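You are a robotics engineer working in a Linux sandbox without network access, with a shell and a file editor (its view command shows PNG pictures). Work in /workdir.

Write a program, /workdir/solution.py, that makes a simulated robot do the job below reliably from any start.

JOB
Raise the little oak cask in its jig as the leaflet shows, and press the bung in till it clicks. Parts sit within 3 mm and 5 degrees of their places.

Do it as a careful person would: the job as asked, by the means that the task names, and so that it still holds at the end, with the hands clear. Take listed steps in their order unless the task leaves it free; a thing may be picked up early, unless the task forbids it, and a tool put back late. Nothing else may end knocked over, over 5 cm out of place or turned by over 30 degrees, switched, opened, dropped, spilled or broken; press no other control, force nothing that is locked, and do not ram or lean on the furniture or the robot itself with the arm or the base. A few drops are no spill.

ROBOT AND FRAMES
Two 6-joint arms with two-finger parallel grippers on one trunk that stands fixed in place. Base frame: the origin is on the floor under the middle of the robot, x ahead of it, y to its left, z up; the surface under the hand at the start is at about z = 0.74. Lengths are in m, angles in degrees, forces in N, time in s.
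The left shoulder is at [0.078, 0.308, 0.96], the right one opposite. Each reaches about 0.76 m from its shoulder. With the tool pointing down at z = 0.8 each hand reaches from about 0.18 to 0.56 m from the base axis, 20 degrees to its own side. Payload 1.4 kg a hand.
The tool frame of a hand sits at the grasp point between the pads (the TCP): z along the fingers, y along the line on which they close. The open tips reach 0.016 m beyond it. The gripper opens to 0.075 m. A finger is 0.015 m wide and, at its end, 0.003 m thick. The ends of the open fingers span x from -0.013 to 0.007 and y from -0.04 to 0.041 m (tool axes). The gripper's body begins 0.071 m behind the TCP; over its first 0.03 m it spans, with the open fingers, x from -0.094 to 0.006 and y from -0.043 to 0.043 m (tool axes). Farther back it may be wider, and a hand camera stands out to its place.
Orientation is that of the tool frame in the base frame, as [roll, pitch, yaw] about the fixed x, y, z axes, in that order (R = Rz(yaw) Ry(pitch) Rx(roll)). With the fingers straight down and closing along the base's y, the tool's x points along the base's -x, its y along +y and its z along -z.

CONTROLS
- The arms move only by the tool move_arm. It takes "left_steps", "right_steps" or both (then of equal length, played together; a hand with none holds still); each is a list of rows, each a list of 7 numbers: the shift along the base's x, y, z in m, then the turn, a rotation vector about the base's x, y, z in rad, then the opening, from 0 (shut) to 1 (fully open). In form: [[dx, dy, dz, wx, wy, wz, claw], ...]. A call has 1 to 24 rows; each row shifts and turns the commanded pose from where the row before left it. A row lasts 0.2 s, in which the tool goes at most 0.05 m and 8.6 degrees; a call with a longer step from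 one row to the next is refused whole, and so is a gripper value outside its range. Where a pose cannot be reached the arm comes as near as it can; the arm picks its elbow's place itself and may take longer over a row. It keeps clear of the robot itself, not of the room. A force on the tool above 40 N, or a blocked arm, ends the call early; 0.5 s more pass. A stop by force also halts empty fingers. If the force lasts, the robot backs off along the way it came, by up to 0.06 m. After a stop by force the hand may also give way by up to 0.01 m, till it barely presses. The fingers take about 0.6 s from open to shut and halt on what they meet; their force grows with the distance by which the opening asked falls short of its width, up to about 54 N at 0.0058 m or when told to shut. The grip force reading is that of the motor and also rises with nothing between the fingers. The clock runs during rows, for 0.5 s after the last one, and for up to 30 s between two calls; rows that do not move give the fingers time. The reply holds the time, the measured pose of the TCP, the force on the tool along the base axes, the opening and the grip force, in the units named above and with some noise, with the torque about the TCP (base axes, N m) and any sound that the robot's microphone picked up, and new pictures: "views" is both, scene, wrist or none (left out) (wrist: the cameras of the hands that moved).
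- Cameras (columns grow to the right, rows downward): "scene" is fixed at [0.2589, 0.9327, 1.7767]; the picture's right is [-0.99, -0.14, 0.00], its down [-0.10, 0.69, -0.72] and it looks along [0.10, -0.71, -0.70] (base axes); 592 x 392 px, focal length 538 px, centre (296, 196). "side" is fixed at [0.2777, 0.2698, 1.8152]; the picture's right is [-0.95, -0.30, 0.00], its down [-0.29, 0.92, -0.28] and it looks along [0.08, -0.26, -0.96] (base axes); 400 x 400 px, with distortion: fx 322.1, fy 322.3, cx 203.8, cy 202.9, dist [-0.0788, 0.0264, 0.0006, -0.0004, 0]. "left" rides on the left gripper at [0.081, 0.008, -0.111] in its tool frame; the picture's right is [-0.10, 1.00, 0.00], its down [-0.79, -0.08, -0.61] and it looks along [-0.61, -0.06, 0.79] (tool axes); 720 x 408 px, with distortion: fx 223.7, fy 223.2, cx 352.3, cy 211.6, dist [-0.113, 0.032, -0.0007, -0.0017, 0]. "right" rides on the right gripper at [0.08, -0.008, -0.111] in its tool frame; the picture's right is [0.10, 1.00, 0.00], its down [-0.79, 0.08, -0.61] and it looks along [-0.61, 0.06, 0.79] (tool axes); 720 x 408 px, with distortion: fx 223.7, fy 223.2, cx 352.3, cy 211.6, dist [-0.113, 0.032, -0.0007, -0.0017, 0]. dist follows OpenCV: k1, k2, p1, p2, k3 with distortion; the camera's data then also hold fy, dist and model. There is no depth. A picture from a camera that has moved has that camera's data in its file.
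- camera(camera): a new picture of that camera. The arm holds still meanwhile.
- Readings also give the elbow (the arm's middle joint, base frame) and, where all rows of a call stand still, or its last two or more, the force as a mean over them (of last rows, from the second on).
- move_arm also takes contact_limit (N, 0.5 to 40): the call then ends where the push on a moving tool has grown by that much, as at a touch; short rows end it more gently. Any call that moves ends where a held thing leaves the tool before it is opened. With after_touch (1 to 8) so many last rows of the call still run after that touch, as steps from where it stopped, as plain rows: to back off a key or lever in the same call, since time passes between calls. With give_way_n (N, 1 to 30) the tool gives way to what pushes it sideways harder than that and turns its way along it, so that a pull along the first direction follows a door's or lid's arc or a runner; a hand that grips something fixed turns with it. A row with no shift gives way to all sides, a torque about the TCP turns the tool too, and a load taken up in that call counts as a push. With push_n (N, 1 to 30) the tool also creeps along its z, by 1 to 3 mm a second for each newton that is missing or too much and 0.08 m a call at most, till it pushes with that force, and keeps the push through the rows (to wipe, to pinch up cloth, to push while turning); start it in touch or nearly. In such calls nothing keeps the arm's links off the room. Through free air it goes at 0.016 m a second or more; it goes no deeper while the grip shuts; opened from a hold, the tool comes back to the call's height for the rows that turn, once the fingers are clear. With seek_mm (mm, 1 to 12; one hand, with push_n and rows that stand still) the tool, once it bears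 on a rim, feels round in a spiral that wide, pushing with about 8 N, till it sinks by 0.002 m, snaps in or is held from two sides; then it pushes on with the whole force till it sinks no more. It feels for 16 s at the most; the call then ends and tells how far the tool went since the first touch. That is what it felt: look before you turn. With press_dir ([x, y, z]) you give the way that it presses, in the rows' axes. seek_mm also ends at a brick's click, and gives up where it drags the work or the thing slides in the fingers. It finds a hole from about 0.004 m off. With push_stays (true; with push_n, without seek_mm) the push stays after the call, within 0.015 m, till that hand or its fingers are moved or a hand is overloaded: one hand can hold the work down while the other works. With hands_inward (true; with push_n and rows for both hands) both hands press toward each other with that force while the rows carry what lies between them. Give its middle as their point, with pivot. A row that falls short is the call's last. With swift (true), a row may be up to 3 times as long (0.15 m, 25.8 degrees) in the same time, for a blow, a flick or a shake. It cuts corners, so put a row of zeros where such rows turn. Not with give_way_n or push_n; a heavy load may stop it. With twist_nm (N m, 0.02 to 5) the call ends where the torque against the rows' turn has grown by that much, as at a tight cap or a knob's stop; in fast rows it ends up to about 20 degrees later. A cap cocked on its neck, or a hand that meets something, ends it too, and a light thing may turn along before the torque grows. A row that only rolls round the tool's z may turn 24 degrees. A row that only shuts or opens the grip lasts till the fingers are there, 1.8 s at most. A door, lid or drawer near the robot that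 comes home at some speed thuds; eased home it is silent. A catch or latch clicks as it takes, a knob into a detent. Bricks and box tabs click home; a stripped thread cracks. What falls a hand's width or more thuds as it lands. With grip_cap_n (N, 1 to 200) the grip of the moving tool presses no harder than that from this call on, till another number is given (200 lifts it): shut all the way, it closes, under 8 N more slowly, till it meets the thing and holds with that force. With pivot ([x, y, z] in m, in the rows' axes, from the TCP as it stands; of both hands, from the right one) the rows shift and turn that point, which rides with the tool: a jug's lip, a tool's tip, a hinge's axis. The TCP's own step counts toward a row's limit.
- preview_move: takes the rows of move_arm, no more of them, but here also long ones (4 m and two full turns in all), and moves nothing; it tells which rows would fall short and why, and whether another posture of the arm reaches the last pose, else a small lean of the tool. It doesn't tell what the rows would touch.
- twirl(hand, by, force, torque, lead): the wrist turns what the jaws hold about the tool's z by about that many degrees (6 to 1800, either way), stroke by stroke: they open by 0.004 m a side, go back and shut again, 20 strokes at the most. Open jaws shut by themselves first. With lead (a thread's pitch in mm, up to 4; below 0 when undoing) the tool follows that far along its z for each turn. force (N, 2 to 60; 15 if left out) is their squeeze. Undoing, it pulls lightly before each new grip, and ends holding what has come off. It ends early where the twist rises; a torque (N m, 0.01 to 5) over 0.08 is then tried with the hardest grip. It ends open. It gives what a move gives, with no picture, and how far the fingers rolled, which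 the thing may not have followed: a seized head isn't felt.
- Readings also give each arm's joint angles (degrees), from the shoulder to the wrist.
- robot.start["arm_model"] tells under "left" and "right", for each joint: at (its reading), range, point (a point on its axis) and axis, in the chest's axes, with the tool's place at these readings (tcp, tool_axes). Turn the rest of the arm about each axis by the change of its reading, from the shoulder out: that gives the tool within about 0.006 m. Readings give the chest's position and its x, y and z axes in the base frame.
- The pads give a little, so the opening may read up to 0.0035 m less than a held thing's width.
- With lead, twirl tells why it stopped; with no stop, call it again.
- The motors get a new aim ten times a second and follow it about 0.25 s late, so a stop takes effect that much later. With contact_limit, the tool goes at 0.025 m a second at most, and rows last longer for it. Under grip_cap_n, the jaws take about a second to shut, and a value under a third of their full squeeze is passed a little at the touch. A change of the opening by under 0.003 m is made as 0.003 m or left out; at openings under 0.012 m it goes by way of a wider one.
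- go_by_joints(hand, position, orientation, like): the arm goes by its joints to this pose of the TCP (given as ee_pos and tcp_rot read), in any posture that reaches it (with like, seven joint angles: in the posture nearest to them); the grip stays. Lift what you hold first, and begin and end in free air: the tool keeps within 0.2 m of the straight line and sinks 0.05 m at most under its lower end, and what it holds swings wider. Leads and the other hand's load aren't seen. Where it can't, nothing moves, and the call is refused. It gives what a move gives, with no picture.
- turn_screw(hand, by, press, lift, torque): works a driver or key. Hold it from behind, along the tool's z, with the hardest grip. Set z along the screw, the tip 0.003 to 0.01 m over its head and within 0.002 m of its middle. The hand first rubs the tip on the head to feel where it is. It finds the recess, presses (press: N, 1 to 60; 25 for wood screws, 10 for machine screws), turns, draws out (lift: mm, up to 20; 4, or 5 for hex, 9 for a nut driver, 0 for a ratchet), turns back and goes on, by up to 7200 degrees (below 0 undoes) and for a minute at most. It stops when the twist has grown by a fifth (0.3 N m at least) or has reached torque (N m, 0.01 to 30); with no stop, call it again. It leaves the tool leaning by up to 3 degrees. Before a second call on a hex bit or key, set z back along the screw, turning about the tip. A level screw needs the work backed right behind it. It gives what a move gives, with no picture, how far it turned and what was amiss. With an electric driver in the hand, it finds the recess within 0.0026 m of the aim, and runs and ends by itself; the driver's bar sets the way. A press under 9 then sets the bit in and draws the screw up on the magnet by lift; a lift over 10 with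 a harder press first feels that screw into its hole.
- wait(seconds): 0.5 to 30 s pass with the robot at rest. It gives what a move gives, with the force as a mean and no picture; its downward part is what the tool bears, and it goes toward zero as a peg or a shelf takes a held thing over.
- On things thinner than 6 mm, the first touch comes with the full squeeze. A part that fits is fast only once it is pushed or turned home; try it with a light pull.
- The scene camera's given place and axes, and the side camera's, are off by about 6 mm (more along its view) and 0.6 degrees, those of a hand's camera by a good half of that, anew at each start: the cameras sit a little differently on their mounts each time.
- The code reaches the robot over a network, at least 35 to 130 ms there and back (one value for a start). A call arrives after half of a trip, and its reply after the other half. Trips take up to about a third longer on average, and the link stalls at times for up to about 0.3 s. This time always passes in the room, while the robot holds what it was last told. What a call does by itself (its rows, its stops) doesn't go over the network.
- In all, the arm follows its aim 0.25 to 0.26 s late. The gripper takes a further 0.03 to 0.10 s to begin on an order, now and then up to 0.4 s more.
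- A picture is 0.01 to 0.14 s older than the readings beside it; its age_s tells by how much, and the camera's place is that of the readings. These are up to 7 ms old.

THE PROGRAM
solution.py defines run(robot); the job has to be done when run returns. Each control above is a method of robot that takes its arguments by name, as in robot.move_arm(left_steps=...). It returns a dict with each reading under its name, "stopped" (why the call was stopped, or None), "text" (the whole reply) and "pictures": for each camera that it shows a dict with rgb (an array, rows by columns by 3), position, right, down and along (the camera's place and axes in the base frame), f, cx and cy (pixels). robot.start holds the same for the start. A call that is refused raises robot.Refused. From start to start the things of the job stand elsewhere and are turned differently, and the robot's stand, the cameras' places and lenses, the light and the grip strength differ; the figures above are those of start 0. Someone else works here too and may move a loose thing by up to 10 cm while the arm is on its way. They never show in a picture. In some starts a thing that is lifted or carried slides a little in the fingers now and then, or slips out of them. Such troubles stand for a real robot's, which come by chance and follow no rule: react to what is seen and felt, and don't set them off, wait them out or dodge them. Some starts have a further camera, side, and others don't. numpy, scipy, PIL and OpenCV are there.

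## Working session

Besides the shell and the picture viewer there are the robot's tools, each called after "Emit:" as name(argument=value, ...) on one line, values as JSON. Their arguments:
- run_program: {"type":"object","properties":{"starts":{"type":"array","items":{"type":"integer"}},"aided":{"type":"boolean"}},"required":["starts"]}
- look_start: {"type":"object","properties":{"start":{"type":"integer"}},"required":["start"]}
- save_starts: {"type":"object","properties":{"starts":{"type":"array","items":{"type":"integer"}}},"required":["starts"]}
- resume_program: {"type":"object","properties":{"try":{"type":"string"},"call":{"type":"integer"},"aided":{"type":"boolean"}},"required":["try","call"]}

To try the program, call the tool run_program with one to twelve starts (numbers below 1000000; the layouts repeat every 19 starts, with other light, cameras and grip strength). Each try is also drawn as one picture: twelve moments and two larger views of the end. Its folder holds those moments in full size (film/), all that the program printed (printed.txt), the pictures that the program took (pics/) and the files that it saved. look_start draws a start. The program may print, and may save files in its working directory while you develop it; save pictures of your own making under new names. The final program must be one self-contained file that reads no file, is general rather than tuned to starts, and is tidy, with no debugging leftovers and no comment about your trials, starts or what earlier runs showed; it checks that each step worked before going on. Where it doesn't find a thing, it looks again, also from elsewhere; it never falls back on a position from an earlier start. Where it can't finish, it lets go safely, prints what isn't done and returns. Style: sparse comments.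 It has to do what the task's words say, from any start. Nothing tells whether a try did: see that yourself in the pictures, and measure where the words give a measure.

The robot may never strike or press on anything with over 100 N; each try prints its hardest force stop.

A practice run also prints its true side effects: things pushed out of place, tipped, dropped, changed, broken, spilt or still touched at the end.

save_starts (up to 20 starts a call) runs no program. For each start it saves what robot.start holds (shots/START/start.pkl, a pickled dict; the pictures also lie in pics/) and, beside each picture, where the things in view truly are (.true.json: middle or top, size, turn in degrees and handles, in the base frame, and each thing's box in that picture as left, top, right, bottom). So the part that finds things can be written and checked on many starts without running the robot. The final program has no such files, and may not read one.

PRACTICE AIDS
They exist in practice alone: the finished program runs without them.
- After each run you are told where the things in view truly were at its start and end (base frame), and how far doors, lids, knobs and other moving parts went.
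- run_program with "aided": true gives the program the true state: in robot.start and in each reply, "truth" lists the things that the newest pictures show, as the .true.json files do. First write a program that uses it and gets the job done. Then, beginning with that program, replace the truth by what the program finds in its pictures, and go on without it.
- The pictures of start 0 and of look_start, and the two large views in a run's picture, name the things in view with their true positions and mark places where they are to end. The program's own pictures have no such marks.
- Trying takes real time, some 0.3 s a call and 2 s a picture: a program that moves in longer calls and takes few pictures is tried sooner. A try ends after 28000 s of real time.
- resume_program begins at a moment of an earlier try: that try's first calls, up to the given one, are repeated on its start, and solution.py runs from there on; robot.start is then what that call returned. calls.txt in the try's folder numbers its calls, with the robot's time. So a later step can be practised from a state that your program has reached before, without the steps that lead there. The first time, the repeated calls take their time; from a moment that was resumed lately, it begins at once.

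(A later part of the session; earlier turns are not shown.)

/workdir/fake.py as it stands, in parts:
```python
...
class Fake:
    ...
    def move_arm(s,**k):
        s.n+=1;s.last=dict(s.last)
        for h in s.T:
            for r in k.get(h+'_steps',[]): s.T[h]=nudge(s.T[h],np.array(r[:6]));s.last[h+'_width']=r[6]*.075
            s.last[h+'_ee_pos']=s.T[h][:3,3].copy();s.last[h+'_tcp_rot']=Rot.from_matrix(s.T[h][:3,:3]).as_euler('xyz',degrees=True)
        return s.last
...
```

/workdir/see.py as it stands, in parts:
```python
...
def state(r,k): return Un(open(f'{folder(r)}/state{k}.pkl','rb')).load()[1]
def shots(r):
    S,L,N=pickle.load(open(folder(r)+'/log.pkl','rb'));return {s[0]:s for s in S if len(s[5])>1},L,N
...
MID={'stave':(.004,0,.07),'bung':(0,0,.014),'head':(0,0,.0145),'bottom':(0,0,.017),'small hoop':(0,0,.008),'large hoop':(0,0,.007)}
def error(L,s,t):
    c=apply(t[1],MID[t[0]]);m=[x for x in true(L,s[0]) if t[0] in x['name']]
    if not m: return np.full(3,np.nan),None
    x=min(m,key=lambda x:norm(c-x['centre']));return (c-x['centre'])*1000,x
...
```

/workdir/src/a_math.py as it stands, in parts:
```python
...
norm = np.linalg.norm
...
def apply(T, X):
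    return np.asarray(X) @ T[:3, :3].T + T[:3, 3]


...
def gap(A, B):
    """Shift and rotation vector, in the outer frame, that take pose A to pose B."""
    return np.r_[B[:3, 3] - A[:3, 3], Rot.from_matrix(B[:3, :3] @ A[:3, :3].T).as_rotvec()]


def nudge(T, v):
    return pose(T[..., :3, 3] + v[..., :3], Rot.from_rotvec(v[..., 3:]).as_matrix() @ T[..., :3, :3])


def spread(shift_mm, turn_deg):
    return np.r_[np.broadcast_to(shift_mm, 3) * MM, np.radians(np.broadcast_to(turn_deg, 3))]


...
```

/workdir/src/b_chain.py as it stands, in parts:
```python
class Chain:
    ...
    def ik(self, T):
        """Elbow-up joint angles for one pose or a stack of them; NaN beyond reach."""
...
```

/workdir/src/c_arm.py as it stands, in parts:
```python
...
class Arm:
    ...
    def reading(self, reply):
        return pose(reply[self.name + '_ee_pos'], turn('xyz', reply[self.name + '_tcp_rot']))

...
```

```bash
cd /workdir && export OMP_NUM_THREADS=1 && cat > tr.py <<'E'
# tr.py run from to kind : true places and estimates, call by call
from see import *
r=sys.argv[1];a,b=int(sys.argv[2]),int(sys.argv[3]);kind=sys.argv[4]
S,L,N=shots(r)
np.set_printoptions(precision=1,suppress=True,linewidth=220)
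for n in range(a,b+1):
    k,rep=L[n-1];h='left' if 'left_steps' in k else 'right'
    line=f"{n} {h[0]} {len(k[h+'_steps']):2d} "+str(np.array(rep[h+'_ee_pos'])*1000)+' w%.1f '%(rep[h+'_width']*1000)+str(np.array(rep[h+'_ft_force']))+' '+str(np.array(rep[h+'_joint angles'])[[0,1,3,4,5,6]])+' '+str(rep['stopped'] or '')[:40]+str(rep.get('heard') or '')
    if n in S:
        s=S[n];ts=[t for t in s[5] if t[0]==kind];t=next((t for t in ts if t[4]),None) or min(ts,key=lambda t:norm((t[1]-s[3])[:3,3]))
        e,x=error(L,s,t);line+='\n      tool '+str(s[3][:3,3]*1000)+' est '+str(apply(t[1],MID[kind])*1000)+' ax '+str(np.degrees(t[1][:2,2]))+' err '+str(e)+' seen %.2f %d'%(t[2],t[3])+(' '+str({k:v for k,v in x.items() if k not in('name','centre','box','size','handles')})[:100] if x else '')
    print(line)
    for x in N:
        if x[0]==n: print('   *',*x[1:])
E
python3 tr.py 024_start10 308 330 stave
```

```text
308 r  1 [583.8 -67.7 927.4] w28.1 [-6.2 -1.2 -1.4] [ 16.   54.9  42.8  54.   51.1 -48.5] 
      tool [581.  -78.6 926. ] est [592.1 -77.4 825.9] ax [ 1.3 -0.3] err [  2.1 -10.4  -0.1] seen 0.98 109 {'yaw': 70.0, 'tilt': 1, 'foot_top_z': [0.756, 0.896]}
   * let go stave 0.9767441860465118 109 [ 0.8  0.1 -0.  -0.2  1.3  0.4]
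   * STEP 10 (300,) 122
   * plan 1.313999675199166 right stave [ 511.1 -312.5] lean 29.00000000000001 [ 0.  -1.2  0. ]
309 r 18 [ 518.4 -179.5  935.8] w28.1 [6.7 1.9 1.4] [10.8 41.  59.1 63.7 85.3 24.7] 
310 r 17 [ 497.7 -309.4  946.6] w28.1 [5.1 1.7 0.7] [  3.7  33.4  68.6  74.7 117.4  96.3] 
311 r  1 [ 497.6 -309.4  946.6] w28.1 [5.8 0.3 2. ] [  3.7  33.4  68.6  74.7 117.4  96.4] 
      tool [ 497.9 -309.4  950.3] est [ 506.7 -312.3  817.7] ax [-0.3  0.1] err [-1.3 -8.3 -0.3] seen 0.91 62 {'yaw': -90.0, 'tilt': 0, 'foot_top_z': [0.748, 0.888]}
312 r 10 [ 506.4 -308.6  910.3] w28.1 [-6.3 -1.4 -1.3] [  3.7  42.7  61.5  78.4 117.4  96. ] 
313 r  1 [ 506.5 -308.6  910.3] w28.1 [-5.5 -0.2 -1.5] [  3.7  42.7  61.5  78.4 117.4  96. ] 
      tool [ 508.  -308.3  914.2] est [ 506.8 -312.2  817.7] ax [-0.1  0.1] err [-1.2 -8.2 -0.3] seen 0.97 68 {'yaw': -90.0, 'tilt': 0, 'foot_top_z': [0.748, 0.888]}
314 r  8 [ 511.4 -308.6  890.1] w28.1 [-5.   0.3 -0.3] [  3.5  47.1  58.5  79.2 116.9  95.9] 
315 r  1 [ 511.5 -308.7  890.2] w28.1 [-6.5 -0.5 -1. ] [  3.5  47.1  58.5  79.2 116.9  95.9] 
      tool [ 513.1 -308.4  893.4] est [ 506.9 -312.1  817.7] ax [-0.1  0.2] err [-1.1 -8.1 -0.3] seen 0.90 70 {'yaw': -90.0, 'tilt': 0, 'foot_top_z': [0.748, 0.888]}
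316 r  3 [ 512.4 -308.7  884.5] w28.1 [-1.  -0.2 -0.1] [  3.6  47.8  58.5  78.6 117.1  95.4] 
317 r  3 [ 514.6 -309.3  896. ] w28.1 [2.3 0.8 1.5] [  3.6  46.2  58.7  78.3 117.4  95.3] 
318 r  3 [ 512.8 -309.7  890.2] w28.1 [0.8 0.3 0.4] [  3.6  47.   58.8  78.4 117.5  95. ] 
319 r  1 [ 512.8 -309.7  890.3] w28.1 [ 0.3  0.5 -0.6] [  3.6  47.   58.8  78.4 117.5  95. ] 
      tool [ 514.3 -309.3  893.5] est [ 506.9 -312.1  817.6] ax [-0.1  0.1] err [-1.1 -8.1 -0.4] seen 0.92 68 {'yaw': -90.0, 'tilt': 0, 'foot_top_z': [0.748, 0.888]}
320 r  1 [ 512.8 -309.8  890.3] w28.1 [ 1.5 -0.1  0.7] [  3.5  47.   58.8  78.4 117.5  95. ] 
321 r  2 [ 512.6 -310.   890.4] w8.4 [3.2 0.5 0.5] [  3.5  46.9  58.8  78.4 117.5  94.8] 
322 r  2 [ 512.6 -310.   890.4] w8.4 [3.5 1.5 0.4] [  3.5  46.9  58.8  78.4 117.5  94.8] 
   * grip stave [1.4 0.  1.  0.  0.3 0. ] 0.0084
323 r  8 [ 508.5 -307.1  897.1] w8.4 [ 7.2  0.5 -5.4] [  4.   44.6  61.2  77.6 117.5  95.1] 
324 r  1 [ 508.2 -306.9  897.9] w8.4 [ 8.1  0.2 -3.5] [  4.   44.5  61.2  77.6 117.5  95.1] 
      tool [ 510.6 -308.6  900.3] est [ 505.5 -312.4  824.7] ax [0.  1.1] err [-1.5 -9.4  0.7] seen 0.92 62 {'yaw': -96.0, 'tilt': 1, 'foot_top_z': [0.754, 0.895]}
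   * held stave 0.9180039241957502 62 0.0084 [  -0.9   -2.7  145.7 -115.8  107.9   29.4]
325 r  7 [ 512.9 -309.7  890.1] w8.1 [-6.1  0.2 -1.3] [  3.1  45.9  60.5  75.9 116.4  90.2] 
326 r  1 [ 512.8 -309.5  890.6] w8.1 [-0.1 -0.8 -0.6] [  3.2  45.7  60.6  75.9 116.4  90.3] 
327 r  2 [ 512.8 -309.4  890.6] w28.1 [ 0.6  0.8 -0.9] [  3.2  45.7  60.6  75.9 116.4  90.3] 
328 r 13 [ 494.9 -307.4  945.6] w28.1 [ 4.3 -0.5  0.8] [  4.1  33.4  68.9  74.9 117.8  95.6] 
   * setback it is jammed, or barely in the fingers
   * plan 1.4444725544385801 right stave [ 510.4 -312.2] lean 31.99999999999999 [0.  1.8 0. ]
329 r  7 [ 498.8 -306.7  941.8] w28.1 [0.6 0.7 1.5] [  5.4  33.8  69.7  73.8 121.   97.6] 
330 r  1 [ 498.7 -306.6  941.7] w28.1 [ 0.8 -1.1  2.2] [  5.5  33.8  69.7  73.8 121.   97.6] 
      tool [ 499.1 -308.8  946.3] est [ 506.4 -310.3  817.4] ax [-0.   0.3] err [-1.6 -8.3 -0.6] seen 0.93 60 {'yaw': -93.0, 'tilt': 0, 'foot_top_z': [0.748, 0.888]}
```

```bash
cd /workdir && export OMP_NUM_THREADS=1 && python3 tr.py 024_start8 378 424 stave
```

```text
378 r  1 [557.4 -90.3 937.2] w28.2 [-5.3 -1.8 -0.7] [22.2 44.9 54.2 50.9 87.  -3.7] 
      tool [556.6 -95.2 929.9] est [562.2 -99.4 826. ] ax [-0.  0.] err [-4.8 -5.4  0. ] seen 0.97 87 {'yaw': 30.0, 'tilt': 0, 'foot_top_z': [0.756, 0.896]}
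   * let go stave 0.969531338263377 87 [ 0.7 -0.   0.   0.  -0.  -0.4]
   * STEP 11 (260,) 105
   * plan 1.2744345192746867 left stave [508.6 199.3] lean 50.00000000000001 [ 0.  -1.5  0. ]
379 r 18 [ 318.8 -417.  1029.9] w28.2 [ 3.2 -0.2  2.7] [-24.8   0.3  92.1  73.7  87.5  -6.6] 
380 l 22 [515.7 201.9 944.2] w28.5 [-7.1 -1.6 -0.8] [  0.4  45.5  54.4  81.5  41.9 -92.3] 
381 l  1 [515.3 201.9 943.9] w28.5 [-7.3 -1.  -2.4] [  0.5  45.6  54.4  81.6  41.8 -92.3] 
      tool [512.5 200.6 946.1] est [504.2 199.1 817.8] ax [-0.4 -0.2] err [-3.8 -4.9 -0.2] seen 0.82 50 {'yaw': -90.0, 'tilt': 0, 'foot_top_z': [0.748, 0.888]}
382 l 10 [517.4 205.6 911. ] w28.5 [ 0.2 -0.2  0.5] [  0.1  46.8  59.5  75.9  42.1 -92. ] 
383 l  1 [517.3 205.6 910.9] w28.5 [ 0.5 -0.5  1.7] [  0.   46.8  59.6  75.9  42.1 -92. ] 
      tool [514.  201.7 913.3] est [504.3 198.9 817.8] ax [-0.5 -0.2] err [-3.7 -5.1 -0.2] seen 0.82 51 {'yaw': -90.0, 'tilt': 0, 'foot_top_z': [0.748, 0.888]}
384 l  8 [522.4 204.8 904.3] w28.5 [2.7 0.7 0.6] [  0.2  46.8  61.2  72.8  42.1 -92. ] 
385 l  1 [522.4 204.8 904.3] w28.5 [2.8 0.7 1.1] [  0.2  46.8  61.2  72.8  42.1 -92. ] 
      tool [519.1 201.8 906.3] est [504.1 198.6 817.8] ax [-0.3 -0.4] err [-3.9 -5.4 -0.2] seen 0.92 75 {'yaw': -90.0, 'tilt': 0, 'foot_top_z': [0.748, 0.888]}
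386 l  8 [523.2 201.4 902.9] w28.5 [3.5 1.1 1.7] [  0.6  46.8  61.5  71.9  42.2 -91. ] 
387 l  1 [523.1 201.4 902.7] w28.5 [3.9 0.9 1.5] [  0.6  46.8  61.5  71.9  42.2 -90.9] 
      tool [520.  200.3 904.5] est [504.1 198.4 817.9] ax [-0.3 -0.5] err [-3.9 -5.6 -0.1] seen 0.86 74 {'yaw': -90.0, 'tilt': 0, 'foot_top_z': [0.748, 0.888]}
388 l  8 [522.  202.2 902. ] w28.5 [3.2 1.3 0.8] [  0.5  46.8  61.7  71.9  42.3 -90.7] 
389 l  1 [521.9 202.1 901.5] w28.5 [3.7 0.6 0.7] [  0.5  46.8  61.8  71.8  42.3 -90.7] 
      tool [518.9 200.4 903.4] est [504.1 198.3 817.9] ax [-0.3 -0.6] err [-3.9 -5.7 -0.1] seen 0.88 73 {'yaw': -90.0, 'tilt': 0, 'foot_top_z': [0.748, 0.888]}
390 l  7 [522.2 202.5 901.1] w28.5 [3.7 0.7 0.4] [  0.6  46.7  61.8  71.6  42.5 -90.5] 
391 l  1 [522.2 202.5 901. ] w28.5 [3.5 0.4 0.2] [  0.6  46.7  61.8  71.6  42.5 -90.5] 
      tool [519.1 200.6 903. ] est [504.1 198.2 817.9] ax [-0.3 -0.6] err [-3.9 -5.8 -0.1] seen 0.88 69 {'yaw': -90.0, 'tilt': 0, 'foot_top_z': [0.748, 0.888]}
392 l 11 [521.4 202.1 953.5] w28.5 [ 2.2  0.7 -0.2] [  0.6  44.   54.8  79.2  42.4 -90.2] 
   * setback the fingers do not get to their place
   * plan 1.177853171066048 left stave [508.5 199. ] lean 50.00000000000001 [ 0.  -1.5  0. ]
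393 l  7 [516.  201.8 949.5] w28.5 [5.6 2.  0.9] [  0.7  44.   55.7  79.7  42.5 -90.2] 
394 l  1 [515.9 201.7 949.5] w28.5 [5.1 0.8 0.7] [  0.7  43.9  55.7  79.7  42.5 -90.2] 
      tool [512.9 200.2 951. ] est [504.4 198.5 817.9] ax [-0.4 -0.5] err [-3.6 -5.5 -0.1] seen 0.91 72 {'yaw': -90.0, 'tilt': 0, 'foot_top_z': [0.748, 0.888]}
395 l 10 [520.8 204.1 910.4] w28.5 [ 1.  -0.1  1.4] [  0.3  46.5  60.1  73.9  42.4 -89.9] 
396 l  1 [520.7 204.2 910.3] w28.5 [ 1.2 -0.8  1.8] [  0.3  46.5  60.1  73.9  42.4 -89.9] 
      tool [517.1 200.5 912.6] est [504.3 198.5 817.9] ax [-0.5 -0.5] err [-3.7 -5.5 -0.1] seen 0.77 77 {'yaw': -90.0, 'tilt': 0, 'foot_top_z': [0.748, 0.888]}
397 l  3 [522.4 204.1 923.6] w28.5 [-5.4 -1.4 -2. ] [  0.4  46.7  56.7  77.   42.5 -90. ] 
398 l  7 [519.4 204.9 913.3] w28.5 [6.9 0.1 0.5] [  0.3  45.6  61.1  73.5  42.5 -89.8] 
399 l  1 [519.4 205.  913.3] w28.5 [5.9 0.5 0.6] [  0.3  45.5  61.1  73.5  42.5 -89.8] 
      tool [515.7 201.1 914.7] est [504.4 198.3 818. ] ax [-0.5 -0.5] err [-3.6 -5.7 -0. ] seen 0.78 69 {'yaw': -90.0, 'tilt': 0, 'foot_top_z': [0.748, 0.888]}
400 l  9 [523.4 203.5 904.7] w28.5 [ 2.9 -0.3  1.3] [  0.4  45.6  63.   70.3  42.5 -89.7] 
401 l  1 [523.4 203.5 904.7] w28.5 [ 2.3 -0.5  1.7] [  0.4  45.6  63.   70.3  42.5 -89.7] 
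      tool [520.  201.  906.4] est [504.4 198.3 818. ] ax [-0.4 -0.5] err [-3.6 -5.7 -0. ] seen 0.89 74 {'yaw': -90.0, 'tilt': 0, 'foot_top_z': [0.748, 0.888]}
402 l  8 [522.  203.3 900.9] w28.5 [2.  1.4 1.2] [  0.4  45.6  63.9  69.6  42.5 -89.6] 
403 l  1 [522.  203.3 900.9] w28.5 [ 4.1 -0.1  0.6] [  0.4  45.6  63.9  69.6  42.5 -89.6] 
      tool [518.6 200.9 902.6] est [504.4 198.3 818. ] ax [-0.4 -0.6] err [-3.6 -5.7 -0. ] seen 0.87 67 {'yaw': -90.0, 'tilt': 0, 'foot_top_z': [0.748, 0.888]}
404 l  3 [516.4 202.9 888.8] w28.5 [-2.6 -0.2 -1.8] [  0.5  47.6  63.2  71.4  42.5 -90.2] 
405 l  3 [517.7 202.7 893.3] w28.5 [-5.2 -0.2 -0.8] [  0.6  47.6  62.   72.3  42.7 -90.2] 
406 l  3 [516.4 202.9 887.1] w28.5 [-3.9 -0.4 -0.9] [  0.6  49.1  60.7  73.7  42.9 -90.5] 
407 l  3 [520.9 203.6 898.6] w28.5 [-6.5 -1.1 -0.1] [  0.3  49.3  58.   75.6  42.2 -90.7] 
408 l  3 [515.5 204.6 884.1] w28.5 [-1.7 -1.2 -0.4] [  0.4  51.3  57.7  76.9  42.7 -92. ] 
409 l  7 [520.8 203.8 891.9] w28.5 [6.  0.3 0.4] [  0.3  47.1  63.5  69.9  42.  -89.2] 
410 l  1 [520.8 203.8 891.9] w28.5 [ 5.   0.1 -0.4] [  0.3  47.   63.6  69.8  42.  -89.2] 
      tool [517.3 199.9 893.1] est [504.4 198.3 818.1] ax [-0.4 -0.5] err [-3.6 -5.7  0.1] seen 0.69 67 {'yaw': -90.0, 'tilt': 0, 'foot_top_z': [0.748, 0.888]}
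411 l  4 [516.6 205.  890.3] w28.5 [-3.4 -1.3 -1.4] [  0.3  48.5  61.2  73.3  42.7 -90.1] 
412 l  3 [515.4 204.6 890.3] w28.5 [-3.3 -0.9 -1. ] [  0.4  49.1  60.2  74.7  42.8 -90.9] 
413 l  3 [518.9 204.1 897.9] w28.5 [-6.  -1.3 -0.8] [  0.3  49.1  58.4  75.8  42.2 -91.2] 
414 l  3 [518.6 204.  890.5] w28.5 [-2.6 -0.2 -0.8] [  0.4  51.4  55.9  78.1  42.6 -91.9] 
415 l  3 [518.3 203.4 892.1] w28.5 [-4.7 -0.9 -0.5] [  0.5  52.6  53.5  80.3  42.6 -92.5] 
416 l  7 [521.  204.8 892.6] w28.5 [5.5 0.9 0.9] [  0.3  46.5  64.2  69.2  42.5 -88.7] 
417 l  1 [521.  204.9 892.6] w28.5 [6.3 1.  0.1] [  0.3  46.5  64.2  69.2  42.5 -88.7] 
      tool [517.3 201.  893.9] est [504.5 198.4 818. ] ax [-0.4 -0.5] err [-3.5 -5.6  0. ] seen 0.62 66 {'yaw': -90.0, 'tilt': 0, 'foot_top_z': [0.748, 0.888]}
418 l  1 [526.5 203.5 902. ] w28.5 [-5.2 -0.3 -0.7] [  0.4  46.6  61.8  70.4  42.4 -89.1] 
419 l  2 [526.1 204.  902.3] w0.0 [-5.4 -1.6 -1.8] [  0.4  46.7  61.5  70.9  42.4 -89.7] 
420 l  2 [526.1 204.  902.3] w0.0 [-5.3 -0.8 -0.7] [  0.4  46.7  61.5  70.9  42.4 -89.7] 
   * grip stave [ 2.6 -0.   1.9 -0.  -0.  -0. ] 0.0
   * setback it is not in the fingers as it should be
421 l  1 [533.9 203.4 912.4] w0.0 [-5.1 -1.1 -1.4] [  0.4  47.7  57.6  72.8  42.4 -90.3] 
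422 l  2 [532.1 203.7 912.8] w27.9 [-3.1  0.4 -1.3] [  0.4  47.6  57.6  73.4  42.5 -90.5] 
   * dropped stave [532.8 199.4 769.1] [509.  199.1 748.1]
423 l 11 [538.4 203.3 955.9] w27.9 [-7.5 -1.1 -2.8] [  0.4  51.8  40.3  87.   42.4 -91.4] 
424 l 13 [476.3 199.9 962.7] w27.9 [ 5.7 -0.2  1.8] [  9.6  34.2  63.6  71.8  71.5 -34.6] 
```

```bash
cd /workdir && export OMP_NUM_THREADS=1 && cat aims.py | head -30; grep -n "setback\|dropped" runs/024_start8/notes.txt | head; head -c 1500 runs/024_start8/calls.txt; grep -n -i "stop\|left the" runs/024_start8/calls.txt | head
```

```text
from see import *
np.set_printoptions(precision=1,suppress=True,linewidth=250)
r,a,b,h=sys.argv[1],int(sys.argv[2]),int(sys.argv[3]),sys.argv[4]
S,L,N=shots(r);job=state(r,0);hand=getattr(job,h);aim=hand.aim;T=pickle.load(open(folder(r)+'/taps.pkl','rb'));T={t[0]:t for t in T}
bias=getattr(state(r,1),h).bias
for i,(k,rep) in enumerate(L[:b]):
    if h+'_steps' not in k: continue
    qs=[]
    for row in k[h+'_steps']: aim=nudge(aim,np.array(row[:6]));qs.append(hand.chain.ik(nudge(aim,-bias)))
    if i+1>=a and not k.get('views'):
        print(i+1,'first',qs[0],'last',qs[-1],'got',np.array(rep[h+'_joint angles'])[[0,1,3,4,5,6]],'miss',gap(aim,hand.reading(rep))[:3]*1000, T[i+1][3] if i+1 in T else '')
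    if rep['stopped']: aim=hand.reading(rep)
49:235 setback stopped in row 8 (right hand): the held thing left the tool; the commanded pose is now the measured one
50:237 dropped stave [514.5  89.  783.9] [508.4  85.9 748. ]
86:392 setback the fingers do not get to their place
89:420 setback it is not in the fingers as it should be
90:422 dropped stave [532.8 199.4 769.1] [509.  199.1 748.1]
93:446 setback it is not in the fingers as it should be
94:448 dropped stave [523.7 198.3 767.9] [509.  199.1 748.2]
96:468 setback the fingers do not get to their place
98:483 setback the fingers do not get to their place
99:483 FAIL Failed('too many setbacks') [('attempt', 1685)]
1 3.2 s move_arm
2 7.5 s move_arm
3 8.3 s move_arm
4 14.7 s move_arm
5 15.4 s move_arm
6 23.2 s move_arm
7 24.0 s move_arm
8 32.6 s move_arm
9 33.4 s move_arm
10 40.0 s move_arm
11 40.8 s move_arm
12 46.0 s move_arm
13 46.8 s move_arm
14 50.1 s move_arm
15 55.5 s move_arm
16 59.6 s move_arm
17 60.4 s move_arm
18 63.2 s move_arm
19 64.0 s move_arm
20 66.4 s move_arm
21 67.2 s move_arm
22 68.8 s move_arm
23 70.0 s move_arm
24 71.2 s move_arm
25 72.3 s move_arm
26 73.5 s move_arm
27 74.3 s move_arm
28 75.4 s move_arm
29 76.6 s move_arm
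30 77.6 s move_arm
31 79.8 s move_arm
32 80.6 s move_arm
33 83.3 s move_arm
34 90.8 s move_arm
35 91.6 s move_arm
36 94.2 s move_arm
37 94.9 s move_arm
38 96.6 s move_arm
39 97.4 s move_arm
40 100.5 s move_arm
41 101.2 s move_arm
42 102.8 s move_arm
43 104.0 s move_arm
44 104.8 s move_arm
45 106.5 s move_arm
46 107.7 s move_arm
47 108.9 s move_arm
48 109.7 s move_arm
49 110.9 s move_arm
50 112.5 s move_arm
51 113.6 s move_arm
52 114.8 s move_arm
53 116.0 s move_arm
54 117.2 s move_arm
55 118.4 s move_arm
56 119.6 s move_arm
57 120.4 s move_arm
58 121.9 s move_arm
59 123.0 s move_arm
60 124.2 s move_arm
61 125.4 s move_arm
62 126.7 s move_arm
63 127.9 s move_arm
64 129.1 s move_arm
65 129.9 s move_arm
66 131.1 s move_arm
67 132.3 s move_arm
68 135.5 s move_arm
69 136.3 s move_arm
70 141.3 s move_arm
71 142.1 s move_arm
72 145.3 s move_arm
73 146.1 s move_arm
74 149.0 s move_arm
75 149.8 s move_arm
76 151.4 s move_arm
77 152.2 s move_arm
78 153.3 s 
```

```bash
cd /workdir && export OMP_NUM_THREADS=1 && cat > t13.py <<'E'
from see import *
np.set_printoptions(precision=1,suppress=True,linewidth=250)
# commanded minus measured pose of each hand, before and after stops of the other
for r in sys.argv[1:]:
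    S,L,N=shots(r);job=state(r,0)
    for h in 'left','right':
        hand=getattr(job,h);aim=hand.aim;acc=[];seg=0
        for i,(k,rep) in enumerate(L):
            if h+'_steps' in k:
                for row in k[h+'_steps']: aim=nudge(aim,np.array(row[:6]))
                if k.get('views'): acc.append(gap(aim,hand.reading(rep))/spread(1,1))
            if rep['stopped']:
                mine=h+'_steps' in k
                print(r,h,i+1,'stop','own' if mine else 'other','mean miss before',np.mean(acc,0) if acc else None,len(acc),'now',gap(aim,hand.reading(rep))/spread(1,1));acc=[]
                if mine: aim=hand.reading(rep)
        print(r,h,'end',np.mean(acc,0) if acc else None,len(acc))
E
python3 t13.py 024_start8 024_start11 024_start0
```

```text
024_start8 left 235 stop other mean miss before [-1.3  1.1 -3.3  0.4  0.6 -0.1] 29 now [ 4.9 -0.9  0.4 -0.5 -0.3 -0.9]
024_start8 left end [24.1 -2.  19.  -2.7 -9.9 -5.4] 35
024_start8 right 235 stop own mean miss before [-0.7 -1.  -1.2 -0.2  0.5  0. ] 33 now [ -1.5   2.  -11.3  -0.1   1.5   0.2]
024_start8 right end [-0.9  0.4 -2.1 -0.2  0.3  0. ] 44
024_start11 left 77 stop other mean miss before [-0.5 -0.3 -0.2 -0.1  0.5 -0.3] 3 now [ 1.1  1.3 -1.5  0.2  0.2  0.4]
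024_start11 left 100 stop other mean miss before None 0 now [ 1.   1.3 -1.5  0.2  0.2  0.4]
024_start11 left 117 stop other mean miss before None 0 now [ 1.   1.4 -1.5  0.2  0.2  0.4]
024_start11 left 710 stop other mean miss before [-1.6  1.5 -3.5  0.3  0.5  0.4] 100 now [ 5.7  2.1 -2.   0.1 -0.2 -0.7]
024_start11 left end None 0
024_start11 right 77 stop own mean miss before [-1.7 -1.1 -0.6 -0.3  0.5 -0.1] 24 now [ -4.4  -3.5 -15.9  -1.5   1.1   0.1]
024_start11 right 100 stop own mean miss before [0.2 1.1 0.1 0.1 0.4 0.2] 7 now [-99.   58.5  60.1  -3.   -1.2  -0.6]
024_start11 right 117 stop own mean miss before [ 1.9  2.   2.3  0.5 -0.2  0. ] 5 now [ -1.4  -4.  -16.6  -1.5   0.5  -0.2]
024_start11 right 710 stop own mean miss before [-2.2 -0.4 -1.4 -0.2  0.3 -0. ] 71 now [ -6.9  -0.5 -10.3  -1.    1.3   0.3]
024_start11 right end [-1.2 -0.7 -0.8 -0.1  0.5 -0. ] 75
024_start0 left 807 stop other mean miss before [-2.3  1.2 -3.5  0.4  0.5 -0.1] 100 now [ 1.4 -0.2 -1.3 -0.3 -0.1 -0.7]
024_start0 left end [-0.2  0.2 -1.  -0.2  0.6 -0.9] 12
024_start0 right 807 stop own mean miss before [-1.4 -1.  -2.7 -0.3  0.7 -0. ] 133 now [-2.7  0.5 -8.1 -0.5  1.3  0.2]
024_start0 right end [-0.3  0.8  0.7  0.1 -0.1 -0.1] 15
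```

```bash
cd /workdir && export OMP_NUM_THREADS=1 && cat > t14.py <<'E'
from see import *
np.set_printoptions(precision=1,suppress=True,linewidth=250)
r,h,a,b=sys.argv[1],sys.argv[2],int(sys.argv[3]),int(sys.argv[4])
S,L,N=shots(r);job=state(r,0)
hand=getattr(job,h);aim=hand.aim;bias=getattr(state(r,1),h).bias
for i,(k,rep) in enumerate(L):
    if h+'_steps' in k:
        for row in k[h+'_steps']: aim=nudge(aim,np.array(row[:6]))
        if a<=i+1<=b: print(i+1,len(k[h+'_steps']),gap(aim,hand.reading(rep))/spread(1,1),np.array(rep[h+'_joint angles'])[[0,1,3,4,5,6]]-hand.chain.ik(nudge(aim,-bias)),np.array(rep[h+'_joint angles'])[[0,1,3,4,5,6]])
    if rep['stopped'] and h+'_steps' in k: aim=hand.reading(rep)
E
python3 t14.py 024_start8 left 170 430 | awk 'NR<14 || NR%3==0'
```

```text
170 22 [-1.7  0.4  9.1  0.7  0.2  0.8] [ 0.4 -0.6 -1.4  2.2  1.2  0.5] [ 25.2  44.6  60.3  30.8  58.9 -33.8]
171 1 [-1.7  0.4  9.   0.7  0.2  0.8] [ 0.4 -0.6 -1.4  2.2  1.2  0.5] [ 25.2  44.6  60.3  30.8  58.9 -33.8]
172 10 [ 2.1  2.6  6.8 -0.8  0.3  0.5] [-0.5  0.  -1.3  1.  -0.7  0.6] [ 27.2  55.7  43.9  40.4  63.  -34.1]
173 1 [ 2.   2.5  6.5 -0.7  0.3  0.5] [-0.5  0.  -1.4  1.  -0.6  0.6] [ 27.2  55.7  43.8  40.4  63.1 -34.1]
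174 3 [  1.5   1.4 -15.1   1.1   1.2   0.1] [-0.   2.3 -1.8  1.2  0.3 -0.2] [ 27.2  57.9  41.5  41.6  62.4 -35.4]
175 3 [-0.5  0.5 -8.6  0.6  1.   0.1] [ 0.   1.2 -1.1  0.9  0.2 -0. ] [ 27.2  57.1  41.8  41.6  62.5 -34. ]
176 3 [-0.   0.5 -8.2  0.6  0.8  0. ] [ 0.   1.2 -0.8  0.7  0.2 -0. ] [ 27.2  57.2  41.6  41.7  62.4 -34.7]
177 3 [-1.1  3.1 -7.1  0.7  1.2  0.3] [-0.2  0.9 -0.6  1.2  0.1 -0. ] [ 27.4  57.2  41.1  42.7  62.4 -35.1]
178 3 [ -2.1   2.5 -13.5   0.9   1.2   0.2] [-0.   0.4  1.5 -0.5  0.3  0.1] [ 27.4  57.   42.5  41.5  63.1 -35. ]
179 3 [-1.1  2.1 -2.3  0.3  0.3  0.1] [-0.1 -0.4  1.2 -0.5  0.1 -0.1] [ 27.3  56.2  42.3  41.2  62.6 -35.1]
180 3 [ 1.2 -0.5 -2.9  0.3  0.2  0.1] [ 0.1  0.9 -1.2  0.6  0.3  0. ] [ 27.4  57.7  40.   42.1  62.8 -35.1]
181 1 [ 0.2 -0.  -3.4  0.5  0.5  0.1] [ 0.1  0.9 -1.2  0.9  0.3  0. ] [ 27.4  57.7  40.   42.4  62.8 -35.1]
182 3 [-0.4  0.4 -3.5  0.5  0.8  0. ] [ 0.   1.1 -1.8  1.6  0.1 -0. ] [ 27.4  57.7  39.2  43.9  62.9 -35.1]
184 3 [ -1.4  -0.4 -12.5   0.8   1.2  -0. ] [ 0.2  1.4 -0.5  0.5  0.2 -0. ] [ 27.4  58.7  39.   44.   62.5 -36. ]
187 3 [ 0.2  1.  -6.   0.6  0.8  0.1] [ 0.   1.3 -1.7  1.3  0.2 -0. ] [ 27.4  59.8  35.6  46.2  62.9 -35.4]
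190 3 [ 1.4 -0.  -4.   0.4  0.3  0.1] [ 0.   1.2 -1.6  0.9  0.3  0. ] [ 27.4  60.4  34.   46.9  63.2 -35.4]
193 3 [-3.   1.5 -8.   0.8  1.2 -0. ] [0.  0.2 0.6 0.4 0.1 0. ] [ 27.3  61.4  32.3  48.7  63.2 -34.9]
196 3 [-0.7  1.   2.1  0.1  0.   0.2] [ 0.  -0.6  0.5  0.1  0.1  0.1] [ 27.4  60.7  31.7  48.5  62.8 -35.5]
199 1 [ -1.3   4.3 -20.8   0.9   2.4  -0.2] [-0.4  2.2 -0.8  1.2 -0.7 -0.4] [ 28.1  57.3  42.6  40.9  65.  -34.8]
202 3 [-1.5  2.2 -6.4  0.7  0.8 -0. ] [-0.   0.4  0.1  0.6  0.1 -0.3] [ 27.9  57.5  41.7  41.9  64.5 -35.4]
205 3 [ 0.9 -0.2 -2.3  0.4  0.2  0.1] [ 0.1  0.8 -1.1  0.7  0.3 -0.1] [ 27.9  58.1  40.   42.4  64.1 -35.8]
208 1 [-0.8  1.7 -8.8  0.8  1.2  0. ] [-0.1  1.4 -1.3  1.3  0.2 -0.2] [ 27.8  58.9  39.4  43.5  64.2 -35.7]
211 3 [-0.3  0.5 -4.5  0.5  0.6 -0. ] [-0.   0.9 -1.   0.9  0.1  0. ] [ 27.9  60.3  37.   44.3  64.8 -34.5]
214 3 [-1.7  1.8 -5.   0.4  0.7  0.2] [-0.   0.   0.6  0.1  0.1  0. ] [ 27.9  59.9  37.1  44.5  64.4 -35.3]
217 1 [-0.2  0.5 -0.6  0.3  0.3  0. ] [ 0.   0.6 -1.2  1.   0.1  0. ] [ 27.9  60.5  35.3  45.7  64.2 -35.7]
220 1 [  1.1   2.8 -17.6   1.6   1.3   0.2] [-0.   2.1 -1.1  1.   0.7 -0.4] [ 27.8  57.9  35.6  45.4  63.9 -35.4]
381 1 [ 2.   4.5  2.5  0.9 -0.4 -0.4] [-0.2  0.7 -2.1  1.8  0.9 -1. ] [  0.5  45.6  54.4  81.6  41.8 -92.3]
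384 8 [ 5.9 -3.   5.  -0.9 -0.5 -1.5] [ 0.1  2.2 -4.6  3.4 -0.9 -2.1] [  0.2  46.8  61.2  72.8  42.1 -92. ]
387 1 [ 7.6 -0.4  3.1 -1.  -0.4 -0.9] [-0.3  2.4 -4.6  3.  -1.  -1.6] [  0.6  46.8  61.5  71.9  42.2 -90.9]
390 7 [ 5.9 -2.2  1.4 -0.8 -0.  -1.4] [ 0.   2.7 -4.9  3.5 -0.8 -2. ] [  0.6  46.7  61.8  71.6  42.5 -90.5]
393 7 [ 5.5  1.2 -4.7 -0.8  0.9 -1. ] [-0.4  3.8 -5.   3.6 -0.9 -2.1] [  0.7  44.   55.7  79.7  42.5 -90.2]
396 1 [ 8.  -2.9 11.3  0.1 -1.6 -1.8] [ 0.4  1.5 -5.3  3.6  0.2 -2. ] [  0.3  46.5  60.1  73.9  42.4 -89.9]
399 1 [ 4.1 -2.1 -9.4  0.3  1.  -1.7] [ 0.4  3.7 -4.5  3.3  0.3 -2. ] [  0.3  45.5  61.1  73.5  42.5 -89.8]
402 8 [ 5.8  0.2  0.4  0.3 -0.4 -1.4] [-0.   2.2 -4.   2.9  0.3 -2.1] [  0.4  45.6  63.9  69.6  42.5 -89.6]
405 3 [ 4.  -0.4  1.5  0.1 -0.  -0.5] [ 0.1  1.4 -2.8  1.8  0.1 -0.7] [  0.6  47.6  62.   72.3  42.7 -90.2]
408 3 [ 1.5  0.3 -9.6  0.1  1.4 -0.9] [ 0.1  3.1 -3.3  2.4  0.2 -1.2] [  0.4  51.3  57.7  76.9  42.7 -92. ]
411 4 [ 1.2  0.4 -2.1  0.3  1.1 -0.7] [ 0.   2.2 -3.5  3.1  0.3 -1. ] [  0.3  48.5  61.2  73.3  42.7 -90.1]
414 3 [ 4.5 -0.6 -4.2  0.2  0.9 -0.8] [ 0.1  3.  -4.6  3.1  0.2 -0.9] [  0.4  51.4  55.9  78.1  42.6 -91.9]
417 1 [ 3.7 -5.1 -7.  -0.8  1.1 -1.4] [ 0.4  3.3 -3.9  2.8 -0.8 -1.5] [  0.3  46.5  64.2  69.2  42.5 -88.7]
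420 2 [ 3.3 -0.2  4.9  0.1 -0.7 -0.7] [ 0.1  0.5 -2.2  1.6  0.1 -1. ] [  0.4  46.7  61.5  70.9  42.4 -89.7]
423 11 [ 4.2  0.2  6.2  0.2 -0.6 -0.6] [ 0.   1.9 -5.   3.   0.1 -0.9] [  0.4  51.8  40.3  87.   42.4 -91.4]
426 1 [ 5.2 -0.1 -4.1 -0.7  1.3 -1. ] [-0.7  2.  -1.8  0.6 -1.6 -1.3] [16.9 17.8 86.7 55.7 96.7 14.8]
429 1 [ 4.5 -1.7  4.2  0.8 -0.4 -0.9] [ 0.5  1.8 -4.5  2.8  0.8 -0.7] [  0.1  46.6  52.1  82.1  41.6 -90.9]
```

```bash
cd /workdir && export OMP_NUM_THREADS=1 && python3 t14.py 024_start8 left 430 490 | cut -c1-120 | awk 'NR%4==0'; python3 t14.py 024_start10 right 308 392 | cut -c1-140 | awk 'NR<22'
```

```text
433 1 [ 3.  -0.6 -1.4  0.5  0.4 -0.5] [ 0.2  1.7 -2.7  1.8  0.5 -0.4] [  0.4  46.   60.4  75.2  42.4 -90.3]
437 1 [ 4.5 -1.5 -0.5 -0.9  0.2 -1.2] [-0.1  2.4 -3.8  3.  -0.9 -1.9] [  0.3  45.8  64.1  69.8  42.2 -89.4]
441 3 [ 4.3  0.6 -4.8  0.1  0.9 -0.4] [-0.   2.8 -3.9  2.5  0.1 -0.7] [  0.3  50.6  58.1  76.1  42.4 -91.3]
445 2 [ 5.1  0.3  5.1  0.2 -0.7 -0.4] [ 0.   1.1 -3.3  2.   0.2 -0.6] [  0.4  51.4  53.7  79.5  42.4 -92.6]
449 11 [  5.   -1.3 -16.3   1.1   1.9  -0.9] [ 0.5  4.8 -5.5  3.   1.1 -0.7] [  0.1  51.6  40.5  87.6  41.3 -94.8]
453 24 [ 66.3 -10.9  27.6  -7.7 -33.9 -15.5] [ -1.8  -1.    2.6 -15.3  -9.9 -25.9] [  -1.4   43.6   58.4   64.9   33.5 -
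457 1 [ 42.9  -2.4  38.5  -6.2 -20.5  -7.8] [ -1.9  -2.8  -0.2  -7.3  -6.7 -13.8] [  -0.6   43.6   59.9   67.6   38.8 -1
461 1 [ 48.9  -2.3  49.3  -6.7 -22.3  -7.6] [ -2.   -4.   -0.7  -7.6  -6.9 -13.7] [  -0.6   43.5   64.4   63.5   38.7 -1
465 1 [ 46.9  -2.5  47.4  -6.5 -21.9  -7.8] [ -1.9  -4.1  -0.4  -7.3  -6.6 -13.9] [  -0.4   43.6   64.5   63.9   39.  -1
469 11 [ 44.4  -6.4  38.7  -6.7 -21.   -7.1] [ -1.4  -2.2  -1.2  -7.6  -7.1 -12.9] [  -0.8   42.3   57.8   72.    35.6 -
473 17 [ 43.5  -2.5  49.6  -6.3 -22.2  -7. ] [ -1.7  -4.4   0.4  -8.3  -6.9 -13. ] [  -1.    42.4   61.1   66.7   35.8 -
477 17 [ 46.5  -2.1  54.6  -6.4 -23.3  -6.8] [ -1.8  -5.1   0.6  -8.7  -7.  -13. ] [  -1.    43.    64.    62.5   35.7 -
481 17 [ 47.5  -3.   55.4  -6.6 -23.5  -7.1] [ -1.8  -4.8   0.1  -8.6  -7.2 -13.2] [  -0.9   43.1   63.8   62.3   35.5 -
308 1 [-0.4 -0.8  4.2  0.  -0.8 -0.1] [-0.  -1.6  2.2 -1.4  0.1 -0. ] [ 16.   54.9  42.8  54.   51.1 -48.5]
309 18 [ 2.4  5.2 -9.6  0.3  0.1  2.3] [ 0.4  1.2  0.4 -1.5 -0.9 -1.7] [10.8 41.  59.1 63.7 85.3 24.7]
310 17 [ 4.4  4.3 -7.8  1.   0.5  0.8] [ 0.1  1.3 -0.5 -0.8 -1.  -0.7] [  3.7  33.4  68.6  74.7 117.4  96.3]
311 1 [ 4.3  4.3 -7.8  1.   0.5  0.7] [ 0.1  1.3 -0.5 -0.8 -1.  -0.6] [  3.7  33.4  68.6  74.7 117.4  96.4]
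312 10 [-2.7  0.7  3.9  0.1 -0.7 -0.2] [ 0.  -1.6  1.8 -0.8 -0.1  0.5] [  3.7  42.7  61.5  78.4 117.4  96. ]
313 1 [-2.6  0.7  3.9  0.1 -0.7 -0.2] [ 0.  -1.6  1.8 -0.8 -0.1  0.5] [  3.7  42.7  61.5  78.4 117.4  96. ]
314 8 [-2.2  0.3  6.2 -0.5 -1.  -0.3] [ 0.2 -2.   2.2 -0.9  0.5  0.7] [  3.5  47.1  58.5  79.2 116.9  95.9]
315 1 [-2.1  0.2  6.3 -0.5 -1.  -0.3] [ 0.2 -2.   2.2 -0.9  0.5  0.7] [  3.5  47.1  58.5  79.2 116.9  95.9]
316 3 [-2.2  1.  -8.6  0.1  1.2  0.3] [ 0.1  0.9  0.4 -0.2 -0.2 -0.3] [  3.6  47.8  58.5  78.6 117.1  95.4]
317 3 [-0.5  0.3  1.8  0.1 -0.3 -0.1] [ 0.  -0.6  0.6 -0.4 -0.1  0.1] [  3.6  46.2  58.7  78.3 117.4  95.3]
318 3 [-2.4 -0.1 -2.9  0.   0.7 -0. ] [ 0.   0.2  0.5  0.  -0.1 -0. ] [  3.6  47.   58.8  78.4 117.5  95. ]
319 1 [-2.4 -0.1 -2.8  0.   0.7 -0. ] [ 0.   0.2  0.5  0.  -0.1 -0. ] [  3.6  47.   58.8  78.4 117.5  95. ]
320 1 [-1.9  0.2 -4.1  0.1  0.7 -0. ] [-0.1  0.4  0.4 -0.1 -0.1  0. ] [  3.5  47.   58.8  78.4 117.5  95. ]
321 2 [-2.1 -0.  -4.   0.1  0.7  0.1] [-0.1  0.3  0.4 -0.1 -0.1 -0.2] [  3.5  46.9  58.8  78.4 117.5  94.8]
322 2 [-2.1 -0.  -4.   0.1  0.8  0. ] [-0.1  0.3  0.4 -0.1 -0.1 -0.2] [  3.5  46.9  58.8  78.4 117.5  94.8]
323 8 [  3.4   0.2 -27.2   0.9   2.2   0.5] [-0.3  3.3  0.3 -2.1 -1.  -1.1] [  4.   44.6  61.2  77.6 117.5  95.1]
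324 1 [  3.1   0.4 -26.4   0.9   2.2   0.5] [-0.3  3.2  0.3 -2.1 -1.  -1.1] [  4.   44.5  61.2  77.6 117.5  95.1]
325 7 [-6.   0.4  4.8 -0.5  0.4 -0.2] [ 0.3 -1.1  1.   0.7  0.6  0.5] [  3.1  45.9  60.5  75.9 116.4  90.2]
326 1 [-2.3  0.5 -3.8  0.   0.7 -0. ] [ 0.1  0.2  0.5 -0.1 -0.1  0.1] [  3.2  45.7  60.6  75.9 116.4  90.3]
327 2 [-2.3  0.6 -3.8  0.   0.7 -0. ] [ 0.1  0.2  0.5 -0.1 -0.1  0.1] [  3.2  45.7  60.6  75.9 116.4  90.3]
328 13 [ 3.9 -0.4 -7.4  0.8  0.4  0.3] [-0.5  1.2 -0.3 -1.  -0.9 -0.8] [  4.1  33.4  68.9  74.9 117.8  95.6]
```

```bash
cd /workdir && export OMP_NUM_THREADS=1 && python3 t14.py 024_start8 left 448 459 | cut -c1-170; python3 - <<'E'
from see import *
S,L,N=shots('024_start8')
for n in 453,454,455: 
    k,r=L[n-1];print(n,{a:b for a,b in k.items() if 'steps' not in a},len(k['left_steps']),r['time_s'],r['stopped'],[a for a in r if not a.startswith(('left','right'))])
np.set_printoptions(precision=3,suppress=True,linewidth=200)
print(np.array(L[452][0]['left_steps'])[:,:6])
E
```

```text
448 2 [ 6.1  0.4  5.2  0.2 -0.6 -0.4] [-0.   1.7 -4.4  2.5  0.2 -0.6] [  0.4  52.8  48.8  82.1  42.4 -93.2]
449 11 [  5.   -1.3 -16.3   1.1   1.9  -0.9] [ 0.5  4.8 -5.5  3.   1.1 -0.7] [  0.1  51.6  40.5  87.6  41.3 -94.8]
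450 14 [ 70.6   1.3 -10.1 -24.8 -21.  -48.1] [-10.3  21.6 -28.1  19.  -33.5 -64.7] [  0.3  51.6  40.6  87.5  41.3 -94.7]
451 13 [ 72.2   1.7  -1.7   0.1 -25.  -53.2] [ -8.4  -3.5  13.4 -30.8 -28.4 -55. ] [  9.3  12.3 101.9  24.4  69.9 -38.8]
452 1 [ 72.1   1.7  -1.7   0.1 -25.  -53.2] [ -8.3  -3.5  13.4 -30.8 -28.4 -55. ] [  9.4  12.3 101.9  24.4  69.9 -38.8]
453 24 [ 66.3 -10.9  27.6  -7.7 -33.9 -15.5] [ -1.8  -1.    2.6 -15.3  -9.9 -25.9] [  -1.4   43.6   58.4   64.9   33.5 -116.8]
454 1 [ 65.8 -10.9  27.8  -7.7 -33.7 -15.7] [ -1.8  -1.    2.5 -15.   -9.9 -26. ] [  -1.4   43.6   58.3   65.2   33.5 -116.9]
455 14 [ 38.6  -2.4  43.4  -5.3 -19.5  -7.7] [ -1.8  -0.6  -3.5  -4.3  -6.9 -14. ] [  -1.4   43.5   58.3   65.1   33.4 -117.1]
456 13 [ 42.9  -2.4  38.4  -6.2 -20.5  -7.8] [ -1.9  -2.8  -0.2  -7.3  -6.8 -13.8] [  -0.6   43.6   59.9   67.6   38.7 -103. ]
457 1 [ 42.9  -2.4  38.5  -6.2 -20.5  -7.8] [ -1.9  -2.8  -0.2  -7.3  -6.7 -13.8] [  -0.6   43.6   59.9   67.6   38.8 -103. ]
458 17 [ 48.5  -2.7  43.2  -6.5 -21.5  -7.5] [ -1.9  -2.7  -1.6  -7.1  -6.8 -13.6] [  -0.6   43.5   60.7   67.5   38.6 -102.6]
459 1 [ 48.4  -2.8  43.1  -6.5 -21.4  -7.5] [ -1.9  -2.7  -1.6  -7.1  -6.7 -13.5] [  -0.6   43.5   60.7   67.5   38.7 -102.5]
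453 {} 24 796.9 None ['stopped', 'time_s', 'chest position', 'chest axes', 'truth']
454 {'views': 'wrist'} 1 797.7 None ['stopped', 'time_s', 'chest position', 'chest axes', 'truth']
455 {} 14 799.1 None ['stopped', 'time_s', 'chest position', 'chest axes', 'truth']
[[ 0.009  0.    -0.    -0.001 -0.054 -0.117]
 [ 0.009  0.    -0.    -0.001 -0.054 -0.117]
 [ 0.009  0.    -0.    -0.001 -0.054 -0.117]
 [ 0.009  0.    -0.    -0.001 -0.054 -0.117]
 [ 0.009  0.    -0.    -0.001 -0.054 -0.117]
 [ 0.009  0.    -0.    -0.001 -0.054 -0.117]
 [ 0.009  0.    -0.    -0.001 -0.054 -0.117]
 [ 0.009  0.    -0.    -0.001 -0.054 -0.117]
 [ 0.001  0.001 -0.002  0.012  0.017 -0.036]
 [ 0.001  0.001 -0.003  0.012  0.021 -0.048]
 [ 0.001  0.001 -0.003  0.01   0.024 -0.058]
 [ 0.001  0.001 -0.003  0.006  0.026 -0.065]
 [ 0.001  0.001 -0.003  0.     0.026 -0.069]
 [ 0.001  0.001 -0.003 -0.007  0.024 -0.07 ]
 [ 0.     0.001 -0.003 -0.014  0.022 -0.068]
 [ 0.     0.001 -0.002 -0.02   0.019 -0.064]
 [-0.     0.001 -0.002 -0.025  0.016 -0.057]
 [-0.     0.    -0.001 -0.028  0.012 -0.05 ]
 [-0.     0.    -0.001 -0.028  0.009 -0.041]
 [-0.     0.    -0.    -0.025  0.006 -0.032]
 [-0.     0.    -0.    -0.021  0.004 -0.023]
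 [ 0.     0.     0.     0.     0.     0.   ]
 [ 0.     0.     0.     0.     0.     0.   ]
 [ 0.     0.     0.     0.     0.     0.   ]]
```

```bash
cd /workdir && cat > solution.py <<'E'
def run(robot):
    import numpy as np
    def show(r):
        print(round(r['time_s'],1), r['stopped'], '|', r['text'].split('\n')[0][:330], '|', [l for l in r['text'].split('\n')[1:] if ':' not in l[:24]], r['left_joint angles'], r['left_ee_pos'])
    show(robot.move_arm(left_steps=[[0,0,0.01,0,0,0,1]]*5))
    show(robot.move_arm(left_steps=[[0,0,0,0,0,0.14,1]]*22))
    show(robot.move_arm(left_steps=[[0,0,0,0,0,0,1]]*3))
    show(robot.move_arm(left_steps=[[0,0,0,0,0,-0.14,1]]*2))
    show(robot.move_arm(left_steps=[[0,0,0,0,0,-0.14,1]]*8))
    show(robot.move_arm(left_steps=[[0,0,0.02,0,0,0,1]]*14))
    show(robot.move_arm(left_steps=[[0,0,0,0,0,0,1]]*3))
    show(robot.move_arm(left_steps=[[0,0,-0.02,0,0,0,1]]*2))
E
grep -c . runs/024_start8/printed.txt
```

```text
1
```

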